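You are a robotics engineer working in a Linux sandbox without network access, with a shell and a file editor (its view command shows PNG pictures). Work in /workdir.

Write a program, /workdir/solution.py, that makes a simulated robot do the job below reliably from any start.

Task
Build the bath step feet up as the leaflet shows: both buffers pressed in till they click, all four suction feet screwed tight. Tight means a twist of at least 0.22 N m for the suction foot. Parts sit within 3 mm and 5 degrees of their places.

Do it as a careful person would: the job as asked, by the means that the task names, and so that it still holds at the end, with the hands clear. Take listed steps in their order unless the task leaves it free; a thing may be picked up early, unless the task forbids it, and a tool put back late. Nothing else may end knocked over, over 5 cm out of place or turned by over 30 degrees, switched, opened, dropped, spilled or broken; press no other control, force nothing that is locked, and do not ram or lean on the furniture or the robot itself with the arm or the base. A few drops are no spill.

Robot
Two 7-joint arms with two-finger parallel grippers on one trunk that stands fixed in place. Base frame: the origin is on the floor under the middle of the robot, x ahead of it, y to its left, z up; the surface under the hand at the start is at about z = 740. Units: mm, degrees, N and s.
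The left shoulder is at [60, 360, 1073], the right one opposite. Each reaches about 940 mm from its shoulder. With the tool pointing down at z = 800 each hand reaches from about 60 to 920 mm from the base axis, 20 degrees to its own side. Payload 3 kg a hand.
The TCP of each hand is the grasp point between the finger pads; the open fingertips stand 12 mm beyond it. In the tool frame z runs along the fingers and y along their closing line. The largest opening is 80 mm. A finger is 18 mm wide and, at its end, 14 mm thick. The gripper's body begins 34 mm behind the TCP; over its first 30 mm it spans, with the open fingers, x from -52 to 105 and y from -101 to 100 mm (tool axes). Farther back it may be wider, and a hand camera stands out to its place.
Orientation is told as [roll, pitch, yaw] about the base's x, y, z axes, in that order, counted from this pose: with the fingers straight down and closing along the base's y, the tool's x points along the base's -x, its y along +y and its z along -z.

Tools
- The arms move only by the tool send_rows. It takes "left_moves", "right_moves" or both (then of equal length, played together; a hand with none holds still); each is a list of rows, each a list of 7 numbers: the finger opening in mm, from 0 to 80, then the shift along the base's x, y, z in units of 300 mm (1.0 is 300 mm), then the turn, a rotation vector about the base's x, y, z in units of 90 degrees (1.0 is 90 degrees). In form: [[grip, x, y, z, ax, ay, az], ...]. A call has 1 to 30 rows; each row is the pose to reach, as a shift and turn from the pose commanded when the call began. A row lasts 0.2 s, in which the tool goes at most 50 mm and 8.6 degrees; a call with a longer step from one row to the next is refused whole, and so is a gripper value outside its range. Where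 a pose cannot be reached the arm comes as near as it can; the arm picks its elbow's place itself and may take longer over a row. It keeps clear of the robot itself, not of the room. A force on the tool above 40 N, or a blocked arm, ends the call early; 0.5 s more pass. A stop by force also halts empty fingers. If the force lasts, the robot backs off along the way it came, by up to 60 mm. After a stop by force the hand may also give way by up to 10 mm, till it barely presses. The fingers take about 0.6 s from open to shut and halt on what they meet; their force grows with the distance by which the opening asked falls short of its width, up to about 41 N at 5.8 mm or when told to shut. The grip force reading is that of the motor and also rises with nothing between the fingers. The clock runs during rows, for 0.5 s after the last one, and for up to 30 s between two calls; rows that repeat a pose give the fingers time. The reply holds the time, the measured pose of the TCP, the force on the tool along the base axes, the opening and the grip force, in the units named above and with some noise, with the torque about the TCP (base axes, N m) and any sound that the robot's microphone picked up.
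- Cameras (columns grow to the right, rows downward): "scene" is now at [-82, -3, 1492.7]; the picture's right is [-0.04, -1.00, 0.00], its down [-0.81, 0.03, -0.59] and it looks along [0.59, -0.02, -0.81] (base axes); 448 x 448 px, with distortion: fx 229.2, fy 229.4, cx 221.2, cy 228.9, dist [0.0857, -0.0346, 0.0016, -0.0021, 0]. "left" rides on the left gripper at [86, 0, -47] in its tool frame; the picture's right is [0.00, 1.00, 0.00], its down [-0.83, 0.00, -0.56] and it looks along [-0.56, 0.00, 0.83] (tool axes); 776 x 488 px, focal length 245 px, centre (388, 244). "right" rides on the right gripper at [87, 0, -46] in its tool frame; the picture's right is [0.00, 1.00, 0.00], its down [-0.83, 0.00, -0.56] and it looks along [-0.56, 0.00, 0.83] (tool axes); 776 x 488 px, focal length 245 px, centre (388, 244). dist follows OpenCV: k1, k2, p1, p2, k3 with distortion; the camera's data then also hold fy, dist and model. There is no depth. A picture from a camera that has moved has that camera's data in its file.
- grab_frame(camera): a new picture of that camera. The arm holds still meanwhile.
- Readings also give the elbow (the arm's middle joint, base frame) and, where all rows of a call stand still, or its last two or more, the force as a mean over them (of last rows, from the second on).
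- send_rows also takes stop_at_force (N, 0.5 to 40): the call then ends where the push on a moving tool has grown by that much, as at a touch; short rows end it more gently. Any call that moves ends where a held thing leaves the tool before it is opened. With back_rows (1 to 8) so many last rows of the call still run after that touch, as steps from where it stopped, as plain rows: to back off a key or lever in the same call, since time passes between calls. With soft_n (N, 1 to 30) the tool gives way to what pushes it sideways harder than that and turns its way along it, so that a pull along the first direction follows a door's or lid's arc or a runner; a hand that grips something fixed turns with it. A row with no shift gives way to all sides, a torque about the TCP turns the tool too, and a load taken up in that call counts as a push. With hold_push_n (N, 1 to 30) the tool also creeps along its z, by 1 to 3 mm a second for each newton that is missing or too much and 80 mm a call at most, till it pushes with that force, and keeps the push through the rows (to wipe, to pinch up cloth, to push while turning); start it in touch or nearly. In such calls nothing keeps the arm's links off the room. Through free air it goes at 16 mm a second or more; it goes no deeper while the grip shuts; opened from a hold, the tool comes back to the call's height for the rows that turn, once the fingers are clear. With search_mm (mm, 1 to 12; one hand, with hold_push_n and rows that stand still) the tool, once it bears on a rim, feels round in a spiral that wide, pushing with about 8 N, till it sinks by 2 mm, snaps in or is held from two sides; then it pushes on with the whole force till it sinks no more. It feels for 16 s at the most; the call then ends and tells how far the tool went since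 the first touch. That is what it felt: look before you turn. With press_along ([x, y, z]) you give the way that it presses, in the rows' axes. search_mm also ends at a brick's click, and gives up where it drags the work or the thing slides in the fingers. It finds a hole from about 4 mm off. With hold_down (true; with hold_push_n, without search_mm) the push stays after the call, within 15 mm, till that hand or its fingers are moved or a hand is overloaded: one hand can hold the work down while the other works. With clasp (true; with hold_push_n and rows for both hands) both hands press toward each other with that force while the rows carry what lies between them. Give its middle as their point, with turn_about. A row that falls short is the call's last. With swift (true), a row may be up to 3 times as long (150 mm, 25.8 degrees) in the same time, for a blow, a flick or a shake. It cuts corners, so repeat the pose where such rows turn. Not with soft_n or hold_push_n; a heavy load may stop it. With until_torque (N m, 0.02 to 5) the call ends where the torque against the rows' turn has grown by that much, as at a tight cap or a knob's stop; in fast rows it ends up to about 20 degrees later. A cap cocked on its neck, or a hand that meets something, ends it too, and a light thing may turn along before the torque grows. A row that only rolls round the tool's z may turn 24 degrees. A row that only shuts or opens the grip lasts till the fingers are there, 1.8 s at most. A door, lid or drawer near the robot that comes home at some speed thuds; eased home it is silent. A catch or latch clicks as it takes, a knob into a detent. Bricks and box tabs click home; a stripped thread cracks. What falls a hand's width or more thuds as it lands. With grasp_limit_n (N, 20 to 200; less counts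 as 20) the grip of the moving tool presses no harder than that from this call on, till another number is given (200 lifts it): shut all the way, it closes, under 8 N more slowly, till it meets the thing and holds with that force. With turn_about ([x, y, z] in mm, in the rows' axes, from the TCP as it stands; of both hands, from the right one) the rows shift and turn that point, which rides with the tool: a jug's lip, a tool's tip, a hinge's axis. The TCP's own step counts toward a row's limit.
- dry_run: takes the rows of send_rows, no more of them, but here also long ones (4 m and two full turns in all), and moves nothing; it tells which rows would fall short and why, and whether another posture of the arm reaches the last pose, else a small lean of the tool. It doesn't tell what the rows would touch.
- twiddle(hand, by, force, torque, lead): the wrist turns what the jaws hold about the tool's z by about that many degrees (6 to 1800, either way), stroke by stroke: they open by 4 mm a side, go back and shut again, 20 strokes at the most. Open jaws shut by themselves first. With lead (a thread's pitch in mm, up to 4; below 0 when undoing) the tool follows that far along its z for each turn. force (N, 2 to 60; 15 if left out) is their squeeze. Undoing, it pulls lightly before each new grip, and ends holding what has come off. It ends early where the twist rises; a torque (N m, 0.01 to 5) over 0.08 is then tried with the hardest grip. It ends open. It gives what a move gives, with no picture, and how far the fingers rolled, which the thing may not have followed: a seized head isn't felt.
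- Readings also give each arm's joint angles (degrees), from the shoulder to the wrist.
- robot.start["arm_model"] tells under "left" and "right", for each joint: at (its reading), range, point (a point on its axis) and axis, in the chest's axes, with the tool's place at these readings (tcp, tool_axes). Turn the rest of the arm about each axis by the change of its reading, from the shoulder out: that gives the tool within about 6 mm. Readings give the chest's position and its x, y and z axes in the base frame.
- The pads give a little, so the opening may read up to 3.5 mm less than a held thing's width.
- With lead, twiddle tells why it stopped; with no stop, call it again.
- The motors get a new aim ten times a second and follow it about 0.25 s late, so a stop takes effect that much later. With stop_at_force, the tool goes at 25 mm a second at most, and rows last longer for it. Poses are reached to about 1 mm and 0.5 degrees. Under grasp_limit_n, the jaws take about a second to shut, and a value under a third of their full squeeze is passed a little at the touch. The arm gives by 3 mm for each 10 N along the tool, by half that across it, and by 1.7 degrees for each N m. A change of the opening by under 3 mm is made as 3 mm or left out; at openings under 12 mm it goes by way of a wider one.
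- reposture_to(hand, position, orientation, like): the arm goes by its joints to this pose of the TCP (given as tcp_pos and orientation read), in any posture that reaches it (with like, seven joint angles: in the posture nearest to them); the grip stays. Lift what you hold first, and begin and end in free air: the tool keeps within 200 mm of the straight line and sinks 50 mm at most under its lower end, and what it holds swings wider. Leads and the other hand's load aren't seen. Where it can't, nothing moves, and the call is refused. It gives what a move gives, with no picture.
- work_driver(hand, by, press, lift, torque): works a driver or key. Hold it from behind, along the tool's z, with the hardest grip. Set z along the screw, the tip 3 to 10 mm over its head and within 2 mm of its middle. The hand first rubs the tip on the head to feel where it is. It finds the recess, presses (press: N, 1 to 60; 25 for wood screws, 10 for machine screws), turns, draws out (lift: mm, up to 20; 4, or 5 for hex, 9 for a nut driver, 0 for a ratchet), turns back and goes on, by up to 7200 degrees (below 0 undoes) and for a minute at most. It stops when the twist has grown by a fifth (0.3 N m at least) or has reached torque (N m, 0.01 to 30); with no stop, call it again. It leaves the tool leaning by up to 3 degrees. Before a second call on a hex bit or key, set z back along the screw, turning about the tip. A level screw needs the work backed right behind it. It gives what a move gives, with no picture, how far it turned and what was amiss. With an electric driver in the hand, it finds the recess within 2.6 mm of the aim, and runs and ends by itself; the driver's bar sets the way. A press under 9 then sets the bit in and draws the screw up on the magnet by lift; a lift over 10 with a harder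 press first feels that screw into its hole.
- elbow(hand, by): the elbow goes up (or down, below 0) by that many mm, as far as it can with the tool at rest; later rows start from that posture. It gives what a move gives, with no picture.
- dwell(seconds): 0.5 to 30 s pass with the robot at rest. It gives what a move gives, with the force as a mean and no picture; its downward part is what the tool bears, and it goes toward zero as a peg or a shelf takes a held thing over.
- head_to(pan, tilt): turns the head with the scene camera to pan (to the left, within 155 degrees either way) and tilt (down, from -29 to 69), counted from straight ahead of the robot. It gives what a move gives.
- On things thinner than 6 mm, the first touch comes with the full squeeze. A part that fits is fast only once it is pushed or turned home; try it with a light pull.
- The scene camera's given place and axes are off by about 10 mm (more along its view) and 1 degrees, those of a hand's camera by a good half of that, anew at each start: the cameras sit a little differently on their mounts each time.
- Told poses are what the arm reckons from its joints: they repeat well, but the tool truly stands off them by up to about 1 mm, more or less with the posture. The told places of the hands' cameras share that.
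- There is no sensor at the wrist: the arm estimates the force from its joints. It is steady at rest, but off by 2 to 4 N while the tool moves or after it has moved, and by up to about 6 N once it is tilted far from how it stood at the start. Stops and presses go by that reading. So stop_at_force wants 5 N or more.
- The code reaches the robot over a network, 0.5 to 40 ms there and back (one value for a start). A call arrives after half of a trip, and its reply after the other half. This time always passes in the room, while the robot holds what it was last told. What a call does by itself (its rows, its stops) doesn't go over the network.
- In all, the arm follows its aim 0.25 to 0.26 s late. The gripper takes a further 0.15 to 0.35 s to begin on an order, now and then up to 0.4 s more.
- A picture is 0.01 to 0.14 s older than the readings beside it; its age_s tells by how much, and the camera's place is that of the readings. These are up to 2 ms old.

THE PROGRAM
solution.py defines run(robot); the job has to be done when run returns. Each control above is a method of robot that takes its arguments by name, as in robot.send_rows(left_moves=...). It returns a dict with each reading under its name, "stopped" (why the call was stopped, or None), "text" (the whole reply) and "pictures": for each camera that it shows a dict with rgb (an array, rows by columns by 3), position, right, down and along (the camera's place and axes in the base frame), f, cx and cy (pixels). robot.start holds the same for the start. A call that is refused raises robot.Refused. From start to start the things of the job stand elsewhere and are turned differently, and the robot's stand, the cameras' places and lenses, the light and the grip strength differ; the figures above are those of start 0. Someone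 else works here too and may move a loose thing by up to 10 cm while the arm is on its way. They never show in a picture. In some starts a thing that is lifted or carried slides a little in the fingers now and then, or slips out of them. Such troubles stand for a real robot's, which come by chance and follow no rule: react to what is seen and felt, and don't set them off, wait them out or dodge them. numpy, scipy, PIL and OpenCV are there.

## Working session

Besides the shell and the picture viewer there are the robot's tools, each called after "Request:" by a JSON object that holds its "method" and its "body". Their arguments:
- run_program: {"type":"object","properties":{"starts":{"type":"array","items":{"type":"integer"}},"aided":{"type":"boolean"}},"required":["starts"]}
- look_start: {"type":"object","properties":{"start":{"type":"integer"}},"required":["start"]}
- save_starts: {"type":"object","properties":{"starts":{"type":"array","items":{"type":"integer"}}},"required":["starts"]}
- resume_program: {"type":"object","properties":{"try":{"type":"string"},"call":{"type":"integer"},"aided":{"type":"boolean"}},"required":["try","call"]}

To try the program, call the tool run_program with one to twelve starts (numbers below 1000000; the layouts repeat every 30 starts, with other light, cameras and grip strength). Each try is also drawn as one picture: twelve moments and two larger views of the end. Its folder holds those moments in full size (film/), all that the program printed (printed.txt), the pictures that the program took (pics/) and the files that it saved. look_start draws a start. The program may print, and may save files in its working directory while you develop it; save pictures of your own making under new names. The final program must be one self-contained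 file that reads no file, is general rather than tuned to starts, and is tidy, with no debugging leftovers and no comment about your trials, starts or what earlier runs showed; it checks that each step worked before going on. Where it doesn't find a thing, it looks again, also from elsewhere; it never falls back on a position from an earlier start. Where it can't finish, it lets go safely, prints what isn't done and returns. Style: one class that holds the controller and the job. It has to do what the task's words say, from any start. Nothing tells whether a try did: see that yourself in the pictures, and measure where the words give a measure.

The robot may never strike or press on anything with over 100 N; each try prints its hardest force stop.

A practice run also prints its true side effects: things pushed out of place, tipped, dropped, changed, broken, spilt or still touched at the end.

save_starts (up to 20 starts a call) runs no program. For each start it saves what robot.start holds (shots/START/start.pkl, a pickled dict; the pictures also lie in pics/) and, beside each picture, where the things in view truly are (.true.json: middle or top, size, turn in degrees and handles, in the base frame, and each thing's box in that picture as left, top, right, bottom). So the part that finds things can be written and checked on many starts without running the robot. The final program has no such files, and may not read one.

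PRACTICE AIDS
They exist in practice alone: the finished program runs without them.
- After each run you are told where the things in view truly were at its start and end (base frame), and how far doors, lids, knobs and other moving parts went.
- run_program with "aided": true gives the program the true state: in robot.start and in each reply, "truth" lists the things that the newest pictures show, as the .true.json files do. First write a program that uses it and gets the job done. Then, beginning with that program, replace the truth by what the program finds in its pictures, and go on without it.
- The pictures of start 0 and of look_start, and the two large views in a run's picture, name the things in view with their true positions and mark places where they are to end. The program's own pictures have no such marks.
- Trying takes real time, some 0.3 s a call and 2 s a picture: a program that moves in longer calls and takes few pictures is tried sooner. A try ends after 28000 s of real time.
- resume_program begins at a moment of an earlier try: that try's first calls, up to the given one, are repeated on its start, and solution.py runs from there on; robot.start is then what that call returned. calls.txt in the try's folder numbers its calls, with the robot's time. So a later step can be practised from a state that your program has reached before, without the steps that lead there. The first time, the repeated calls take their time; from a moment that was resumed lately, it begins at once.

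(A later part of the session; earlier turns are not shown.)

View /tmp/m.png

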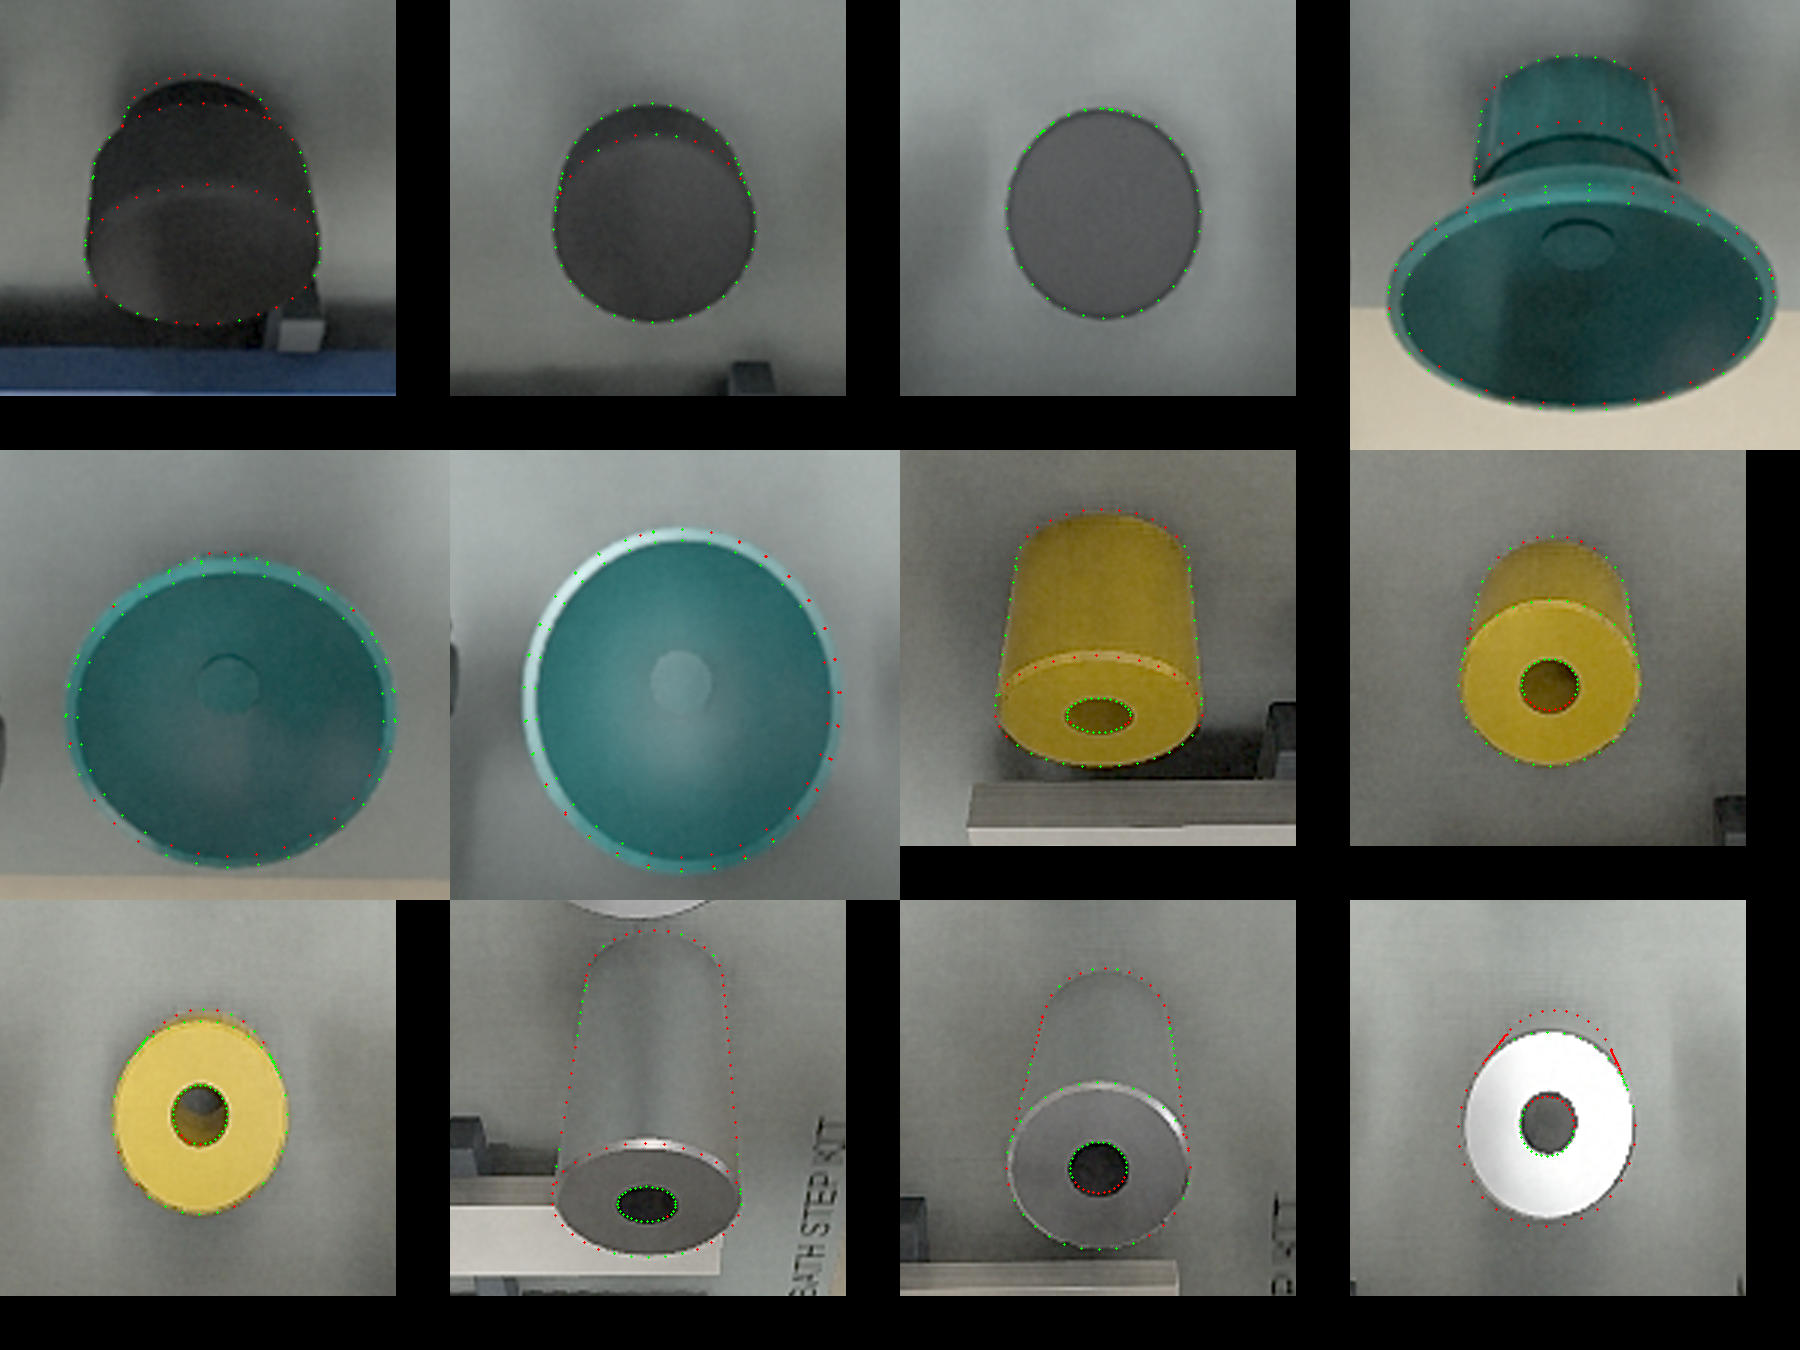

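```bash
cd /workdir && ls dev && wc -l dev/main.py && cat dev/main.py | sed -n 1,420p
```

```text
base.py
build.sh
cal_l.npy
cal_r.npy
e1.py
exp_common.py
fit.py
geo.py
hooks.py
m1.py
m2.py
m3.py
main.py
mont.py
off.py
rp.py
t1.py
t2.py
t3.py
t4.py
t5.py
up.py
vote.py
867 dev/main.py
"""Builds the bath step feet up: buffers, leg tubes, long braces, cross braces, spacers, feet.

Lengths are in mm, angles in degrees and forces in N. A pose is a 4 x 4 matrix or, for the arms,
the vector (x, y, z, roll, pitch, yaw). The hand frame has its origin at the TCP, y along the
closing line and z up the fingers. A part's frame has its origin in the middle of its underside,
and a brace runs along its x. The tread's frame lies on the mat, with y along the tread.
"""
from itertools import combinations, product
from types import SimpleNamespace as Record

import cv2
import numpy as np
from scipy.optimize import least_squares
from scipy.spatial.transform import Rotation

SIDE = {"left": 1, "right": -1}
YAW_RANGE = {"left": (-150, 100), "right": (-100, 150)}
TABLE = 740             # about the height of the table
TRAVEL = 190            # height of the TCP over the mat while it goes from place to place
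FINGERTIP = (9, 12)     # half a finger's width, and how far it stands beyond the TCP
STIFFNESS = 2.5         # N for each mm that the arm is told to go past a contact
TOUCH = 8               # the force at which a careful move ends
FIRM = 36               # the hardest push
TIGHT = 0.6             # N m; well over the twist asked for and well under what a thread bears

# The hand and its camera as boxes (lower corner, upper corner), without the fingers.
HAND_BOXES = [((-22, -104, 34), (22, 104, 70)), ((-32, -104, 70), (32, 104, 100)),
              ((30, -18, 50), (52, 18, 100)), ((-106, -18, 40), (0, 18, 80)),
              ((-50, -50, 98), (50, 50, 220)), ((0, 0, 103), (70, 75, 220))]

TREAD = Record(inner=(96, 146), outer=(100, 150), floor=5.5, rim=19.3,
               boss_radius=16, boss_top=13.7, socket_radius=12.4, socket_top=11.8,
               rod_radius=4, rod_shoulder=104, rod_top=116)
RODS = [(-68, -115), (68, -115), (-68, 115), (68, 115)]
SOCKETS = [(0, -45), (0, 45)]
THREAD = Record(pitch=1.25, turns=3)


def round_part(name, colour, solids, grip, seat, proud=0, mouth=None, cover=()):
    """Solids are cylinders (radius, bottom, top); those of cover only hide edges. Seat is the
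    height of the part's place, and proud how far over it the part stays till it is forced home."""
    return Record(name=name, colour=colour, solids=solids, cover=list(cover), mouth=mouth,
                  span=None, height=solids[-1][2], width=2 * solids[-1][0], rest=0,
                  grip=np.array([0, 0, grip, 0, 0, 0.0]), seat=seat, proud=proud)


def brace(name, colour, span, shift, lean, seat):
    """A brace is taken with the hand leaning, so that the camera sees its near hole."""
    return Record(name=name, colour=colour, mouth=4.5, span=span, height=8, width=28, rest=10,
                  grip=np.array([shift, 0, 8, 0, lean, 0.0]), seat=seat, proud=0)


BUFFER = round_part("buffer", "black", [(11.6, 0.3, 10), (15.5, 10, 23.3)], grip=24, seat=2.5, proud=1)
TUBE = round_part("leg tube", "pale", [(14, 0, 50)], grip=46, seat=14, proud=89, mouth=4.3)
LONG_BRACE = brace("long brace", "pale", span=230, shift=-12, lean=28, seat=64)
CROSS_BRACE = brace("cross brace", "blue", span=136, shift=0, lean=8, seat=72)
SPACER = round_part("spacer", "yellow", [(14, 0, 24)], grip=20, seat=80, mouth=4.3)
FOOT = round_part("suction foot", "teal", [(15.4, 0, 14), (24.7, 32.6, 33.4)], grip=32, seat=104,
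                  proud=3.75, mouth=22.9, cover=[(13, 14, 23), (17, 24, 27), (21, 28, 31)])

# The leaflet's steps: each part with its places (x, y, yaw) on the tread.
STEPS = [(BUFFER, [(x, y, 0) for x, y in SOCKETS]),
         (TUBE, [(x, y, 0) for x, y in RODS]),
         (LONG_BRACE, [(68, 0, 90), (-68, 0, 90)]),
         (CROSS_BRACE, [(0, 115, 0), (0, -115, 0)]),
         (SPACER, [(x, y, 0) for x, y in RODS]),
         (FOOT, [(x, y, 0) for x, y in reversed(RODS)])]


# ------------------------------------------------------------------------------- geometry

def pose(x=0.0, y=0.0, z=0.0, roll=0.0, pitch=0.0, yaw=0.0):
    matrix = np.eye(4)
    matrix[:3, :3] = Rotation.from_euler("xyz", [roll, pitch, yaw], degrees=True).as_matrix()
    matrix[:3, 3] = x, y, z
    return matrix


def vector(matrix, yaw_near=0.0):
    roll, pitch, yaw = Rotation.from_matrix(matrix[:3, :3]).as_euler("xyz", degrees=True)
    return np.array([*matrix[:3, 3], roll, pitch, yaw_near + (yaw - yaw_near + 180) % 360 - 180])


def raised(place, height):
    return place + [0, 0, height, 0, 0, 0]


def apply(matrix, points):
    return np.asarray(points, float) @ matrix[:3, :3].T + matrix[:3, 3]


inv = np.linalg.inv


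def tip_depth(lean):
    """How far the fingertips' lowest corner lies under the TCP."""
    return FINGERTIP[0] * abs(np.sin(np.radians(lean))) + FINGERTIP[1] * np.cos(np.radians(lean))


def finger_boxes(opening):
    inner = opening / 2
    boxes = [((-9, inner, -12), (9, inner + 14, 12)), ((-10, inner + 4, 12), (10, inner + 26, 24)),
             ((-12, inner + 8, 24), (12, inner + 40, 36))]
    return boxes + [((lo[0], -hi[1], lo[2]), (hi[0], -lo[1], hi[2])) for lo, hi in boxes]


def box_points(lower, upper, step=15):
    axes = [np.linspace(a, b, int((b - a) / step) + 2) for a, b in zip(lower, upper)]
    return np.array(list(product(*axes)))


# Edges are arrays with a row (point, direction) for each of their samples.

def ring(radius, z, centre=(0, 0), count=32):
    angle = np.linspace(0, 2 * np.pi, count, endpoint=False)
    cos, sin, zero = np.cos(angle), np.sin(angle), np.zeros(count)
    return np.c_[centre[0] + radius * cos, centre[1] + radius * sin, zero + z, -sin, cos, zero]


def segment(start, end, step):
    start, run = np.array(start, float), np.subtract(end, start)
    length = np.linalg.norm(run)
    count = max(int(length / step), 1)
    along = (np.arange(count)[:, None] + 0.5) / count
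    return np.c_[start + along * run, np.tile(run / length, (count, 1))]


def rectangle(half_x, half_y, z, step):
    corners = [(sx * half_x, sy * half_y, z) for sx, sy in ((1, 1), (-1, 1), (-1, -1), (1, -1))]
    return np.vstack([segment(corners[k - 1], corners[k], step) for k in range(4)])


def walls(eye, radius, bottom, top, centre=(0, 0), step=3):
    """The two lines that bound an upright cylinder as the eye sees it."""
    dx, dy = eye[:2] - centre
    spread = np.arccos(min(radius / np.hypot(dx, dy), 1))
    feet = [centre + radius * np.array([np.cos(angle), np.sin(angle)])
            for angle in np.arctan2(dy, dx) + np.array([spread, -spread])]
    return np.vstack([segment((*foot, bottom), (*foot, top), step) for foot in feet])


def unhidden(edges, eye, solids):
    """The edges that none of the upright cylinders about the origin hides from the eye."""
    points, sight = edges[:, :3], eye - edges[:, :3]
    nearest = -np.sum(points[:, :2] * sight[:, :2], 1) / np.sum(sight[:, :2] ** 2, 1)
    seen = np.ones(len(edges), bool)
    for radius, bottom, top in solids:
        enter, leave = np.sort(np.clip((np.c_[[bottom, top]] - points[:, 2]) / sight[:, 2], 0, 1), 0)
        closest = points[:, :2] + np.clip(nearest, enter, leave)[:, None] * sight[:, :2]
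        seen &= (leave - enter < 1e-6) | (np.linalg.norm(closest, axis=1) > radius - 0.3)
    return edges[seen]


def holes(part):
    return [(-part.span / 2, 0), (part.span / 2, 0)] if part.span else [(0, 0)]


def tread_edges(eye):
    floor = rectangle(*TREAD.inner, TREAD.floor, 6)
    at_rim = floor[:, :3] + (eye - floor[:, :3]) * (TREAD.rim - TREAD.floor) / (eye[2] - TREAD.floor)
    edges = [floor[np.all(np.abs(at_rim[:, :2]) < np.array(TREAD.inner) + 0.01, axis=1)],
             rectangle(*TREAD.inner, TREAD.rim, 4), rectangle(*TREAD.outer, TREAD.rim, 6)]
    edges += [ring(TREAD.socket_radius, TREAD.socket_top, socket) for socket in SOCKETS]
    for rod in RODS:
        edges += [ring(TREAD.boss_radius, TREAD.boss_top, rod),
                  walls(eye, TREAD.rod_radius, TREAD.boss_top, TREAD.rod_shoulder, rod, 6)]
    return np.vstack(edges)


def part_edges(part, eye):
    edges = [ring(part.mouth, part.height, hole) for hole in holes(part) if part.mouth]
    if part.span:
        half = np.array([part.span / 2 + 15, part.width / 2])
        lower = rectangle(*half, 0, 5)
        outward = np.c_[lower[:, 4], -lower[:, 3]]
        facing = np.sum(outward * (eye[:2] - lower[:, :2]), 1) > 0
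        return np.vstack(edges + [rectangle(*half, part.height, 5), lower[facing]])
    for radius, bottom, top in part.solids:
        edges += [ring(radius, bottom), ring(radius, top), walls(eye, radius, bottom, top)]
    return unhidden(np.vstack(edges), eye, part.solids + part.cover)


def body(part):
    """Points that fill out a part."""
    if part.span:
        half = np.array([part.span / 2 + 15, part.width / 2])
        return box_points((*-half, 0), (*half, part.height), step=8)
    return np.vstack([ring(radius, z, count=16)[:, :3] for radius, bottom, top in part.solids
                      for z in np.linspace(bottom, top, 4)])


def clearance(boxes, points):
    """The least distance of the points from the boxes; below zero inside one."""
    lower, upper = np.array(boxes, float).transpose(1, 0, 2)[:, :, None]
    outside = np.maximum(lower - points, points - upper)
    return np.min(np.linalg.norm(np.maximum(outside, 0), axis=2) + np.minimum(outside.max(2), 0))


# --------------------------------------------------------------------------------- vision

def camera_pose(picture):
    matrix = np.eye(4)
    axes = np.array([picture["right"], picture["down"], picture["along"]], float).T
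    matrix[:3, :3] = Rotation.from_matrix(axes).as_matrix()
    matrix[:3, 3] = picture["position"]
    return matrix


def make_view(picture, correction):
    """A picture with its camera, a map of its edges and a mask of what is not covered."""
    rgb = np.ascontiguousarray(picture["rgb"])
    smooth = cv2.GaussianBlur(rgb.astype(np.float32), (0, 0), 0.7)
    dx, dy = cv2.Sobel(smooth, -1, 1, 0) / 8, cv2.Sobel(smooth, -1, 0, 1) / 8
    tensor = np.dstack([(dx * dx).sum(2), (dx * dy).sum(2), (dy * dy).sum(2)])
    strongest = cv2.dilate(tensor[..., 0] + tensor[..., 2], np.ones((5, 5), np.uint8))
    free = np.zeros(rgb.shape[:2], np.uint8)
    free[5:-5, 5:-5] = 1
    told = camera_pose(picture)
    return Record(rgb=rgb, smooth=smooth, tensor=tensor / (strongest + 25)[..., None], free=free,
                  told=told, camera=told @ correction, focal=picture["f"],
                  centre=np.array([picture["cx"], picture["cy"]]))


def pixels(view, seen):
    """Where points in the camera's frame fall in the picture."""
    return view.centre + view.focal * seen[..., :2] / np.maximum(seen[..., 2:], 1)


def sample(image, where, method=cv2.INTER_LINEAR):
    where = np.clip(where, -1e4, 1e4).astype(np.float32)
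    return cv2.remap(image, where[..., 0], where[..., 1], method)


def masked(view, bodies):
    """The view without what lies behind the given bodies (each a set of points)."""
    free = view.free.copy()
    for points in bodies:
        seen = apply(inv(view.camera), points)
        outline = pixels(view, seen[seen[:, 2] > 8]).round().astype(np.int32)
        if len(outline) > 2:
            hull = cv2.convexHull(outline)
            cv2.fillConvexPoly(free, hull, 0)
            cv2.polylines(free, [hull], True, 0, thickness=5)
    return Record(**{**vars(view), "free": free})


def visible_edges(view, shape, place):
    """The edge points of a shape that the view shows, with their pixels and normals there."""
    relative = inv(view.camera) @ place
    edges = shape(inv(relative)[:3, 3])
    seen = apply(relative, edges[:, :3])
    where = pixels(view, seen)
    along = pixels(view, apply(relative, edges[:, :3] + 0.1 * edges[:, 3:])) - where
    normals = along[:, ::-1] * [1, -1] / (np.linalg.norm(along, axis=1, keepdims=True) + 1e-9)
    shown = (seen[:, 2] > 20) & (sample(view.free, where[None], cv2.INTER_NEAREST)[0] > 0)
    return edges[shown, :3], where[shown], normals[shown]


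def edge_strength(view, where, normals):
    """From 0 to 1: how well the picture has an edge with that normal at each pixel."""
    nx, ny = normals.T
    return np.sum(sample(view.tensor, where) * np.c_[nx * nx, 2 * nx * ny, ny * ny], -1)


def match_edges(view, shape, place, reach):
    """For each visible edge point, the picture's edge within reach across it, with a weight."""
    points, where, normals = visible_edges(view, shape, place)
    if not len(points):
        return Record(points=points, targets=where, normals=normals, weights=np.zeros(0))
    steps = np.arange(-reach - 1, reach + 1.01, 0.25)
    profile = sample(view.smooth, where[:, None] + steps[:, None] * normals[:, None], cv2.INTER_CUBIC)
    slope, steps = np.linalg.norm(profile[:, 4:] - profile[:, :-4], axis=2), steps[2:-2]
    before, middle, after = slope[:, :-4], slope[:, 2:-2], slope[:, 4:]
    peaks = (middle >= before) & (middle >= after)
    merit = peaks * middle * np.exp(-(steps[2:-2] / reach) ** 2)
    best = np.arange(len(points)), np.argmax(merit, 1)
    bend = np.minimum(before[best] - 2 * middle[best] + after[best], -1e-6)
    offsets = steps[2:-2][best[1]] + 0.25 * (before[best] - after[best]) / bend
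    weights = peaks[best] * np.clip((middle[best] - 3) / 20, 0, 1)
    return Record(points=points, targets=where + np.clip(offsets, -reach, reach)[:, None] * normals,
                  normals=normals, weights=weights)


def misfit(view, matches, relative):
    gaps = pixels(view, apply(relative, matches.points)) - matches.targets
    return matches.weights * np.sum(matches.normals * gaps, 1)


def scan(view, shape, place, spans, steps=9):
    """Tries a grid of shifts and turns of a shape and gives the place that suits the edges best."""
    points, _, normals = visible_edges(view, shape, place)
    if len(points) < 8:
        return place
    moves = np.array(list(product(*[np.linspace(-s, s, steps) if s else [0] for s in spans])))
    turns = Rotation.from_euler("xyz", moves[:, 3:], degrees=True).as_matrix()
    moved = points @ turns.transpose(0, 2, 1) + moves[:, None, :3]
    where = pixels(view, apply(inv(view.camera) @ place, moved))
    return place @ pose(*moves[np.argmax(edge_strength(view, where, normals).mean(1))])


def fit(view, shape, place, spreads, guess=None):
    """Fits a shape to the picture's edges, from a guess on. Spreads tell how far it is likely to
    lie from the place, by axis. Gives the new place and the share of its edges that are there."""
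    spreads = np.array(spreads, float)
    axes = np.eye(6)[spreads > 0]
    prior = np.diag(1 / (axes @ spreads) ** 2)
    values = np.zeros(len(axes)) if guess is None else axes @ vector(inv(place) @ guess)
    relative = inv(view.camera) @ place
    for reach in (4, 2.5, 1.5, 1.5):
        matches = match_edges(view, shape, place @ pose(*values @ axes), reach)
        gaps, *nudged = [misfit(view, matches, relative @ pose(*values @ axes + nudge))
                         for nudge in (0, *0.01 * axes)]
        slopes = (np.array(nudged) - gaps) / 0.01
        step = np.zeros(len(axes))
        for _ in range(5):
            trusted = slopes / ((reach / 3) ** 2 + (gaps + step @ slopes) ** 2)
            step = -np.linalg.solve(trusted @ slopes.T + prior, trusted @ gaps + prior @ values)
        values = values + step
    place = place @ pose(*values @ axes)
    points, where, normals = visible_edges(view, shape, place)
    return place, edge_strength(view, where[None], normals).mean() if len(points) >= 20 else 0.0


def shape_of(part):
    return lambda eye: part_edges(part, eye)


def plan_view(view, z, reach=420):
    """The picture laid onto the level z, 1 mm a pixel: its colours, its mask and each pixel's place."""
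    eye = view.camera[:3, 3]
    x, y = np.meshgrid(*[np.arange(-reach, reach) + round(c) for c in eye[:2]], indexing="ij")
    places = np.dstack([x, y, np.full(x.shape, z)])
    seen = apply(inv(view.camera), places)
    where = pixels(view, seen)
    free = (sample(view.free, where, cv2.INTER_NEAREST) > 0) & (seen[..., 2] > 20)
    return sample(view.rgb, where), free, places


def has_colour(rgb, colour, level):
    """Which pixels have a part's colour; level is the brightness of the surroundings."""
    hue, saturation, value = cv2.split(cv2.cvtColor(rgb, cv2.COLOR_RGB2HSV))
    if colour == "black":
        return (value < 0.5 * level) & (saturation * (value / 255) < 18)
    if colour == "pale":
        return (value > 0.5 * level) & (saturation < 75)
    low, high, least = {"yellow": (14, 34, 150), "teal": (72, 99, 85), "blue": (100, 122, 85)}[colour]
    return (hue >= low) & (hue <= high) & (saturation > least)


def ring_mean(image, inner, outer):
    offsets = np.arange(-int(outer), int(outer) + 1)
    radius = np.hypot(*np.meshgrid(offsets, offsets))
    kernel = ((radius >= inner) & (radius <= outer)).astype(np.float32)
    return cv2.filter2D(image.astype(np.float32), -1, kernel / kernel.sum())


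def dark_spots(rgb, radius):
    """At each pixel: how much darker a disc of that radius is than its surround on all sides."""
    value = rgb.max(2)
    smooth = ring_mean(value, 0, 1.5)
    shifts = ring(radius + 3, 0, count=8)[:, :2].round().astype(int)
    surround = np.min([np.roll(smooth, shift, (0, 1)) for shift in shifts], 0)
    return 1 - ring_mean(value, 0, 0.7 * radius) / (surround + 1)


def peaks(score, least, places, apart=12, most=16):
    tops = (score >= cv2.dilate(score, np.ones((2 * apart + 1,) * 2, np.uint8))) & (score > least)
    found = []
    for place in places[tops][np.argsort(-score[tops])]:
        if len(found) < most and all(np.linalg.norm(place - other) > apart for other in found):
            found.append(place)
    return found


def pairs(spots, distance, slack):
    """The middle and heading of every two spots that lie that far apart."""
    return [((a + b) / 2, np.degrees(np.arctan2(b[1] - a[1], b[0] - a[0])))
            for a, b in combinations(spots, 2) if abs(np.linalg.norm(b - a) - distance) < slack]


def spot_tread(view, mat):
    """The tread's place by its two sockets and its edges, or None."""
    rgb, free, places = plan_view(view, mat + TREAD.socket_top)
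    score = dark_spots(rgb, TREAD.socket_radius) * (ring_mean(free, 0, 19) > 0.95)
    score *= ring_mean(has_colour(rgb, "pale", 0), 14, 30) > 0.8
    best, found = 0.3, None
    for middle, heading in pairs(peaks(score, 0.08, places), 90, 12):
        place = pose(*middle[:2], mat, yaw=heading % 180 - 90)
        for size in (3, 1):
            toward_eye = view.camera[:3, 3] - place[:3, 3]
            tries = []
            for share in np.linspace(-0.02, 0.02, 5) * size:
                nearer = pose(*(share * toward_eye)) @ place
                guess = scan(view, tread_edges, nearer, (size, size, 0, 0, 0, size), steps=5)
                tries.append(fit(view, tread_edges, guess, (5, 5, 5, 1, 1, 2)))
            place, support = max(tries, key=lambda result: result[1])
            if support < 0.2:
                break
        if support > best:
            best, found = support, place
    return found


def spot_parts(view, part, mat):
    """The places of the loose parts of one kind in the view, the clearest first."""
    bottom = mat + part.rest
    rgb, free, places = plan_view(view, bottom + part.height)
    level = np.percentile(rgb.max(2)[free], 65)
    colour = has_colour(rgb, part.colour, level) & free
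    radius = part.width / 2
    if part in (BUFFER, FOOT):
        score = ring_mean(colour, 0, radius - 2) - 0.5 * ring_mean(colour, radius + 2, radius + 6)
        spots = peaks(score, 0.55, places, apart=int(radius))
    else:
        spots = peaks(dark_spots(rgb, part.mouth) * (ring_mean(colour, 7, 11) > 0.7), 0.2, places)
    guesses = pairs(spots, part.span, 0.08 * part.span) if part.span else [(spot, 0) for spot in spots]
    fits = [fit_loose(view, part, pose(*middle[:2], bottom, yaw=heading)) for middle, heading in guesses]
    found = []
    for place, support in sorted(fits, key=lambda result: -result[1]):
        if support > 0.35 and all(np.linalg.norm(place[:2, 3] - other[:2, 3]) > 20 for other in found):
```

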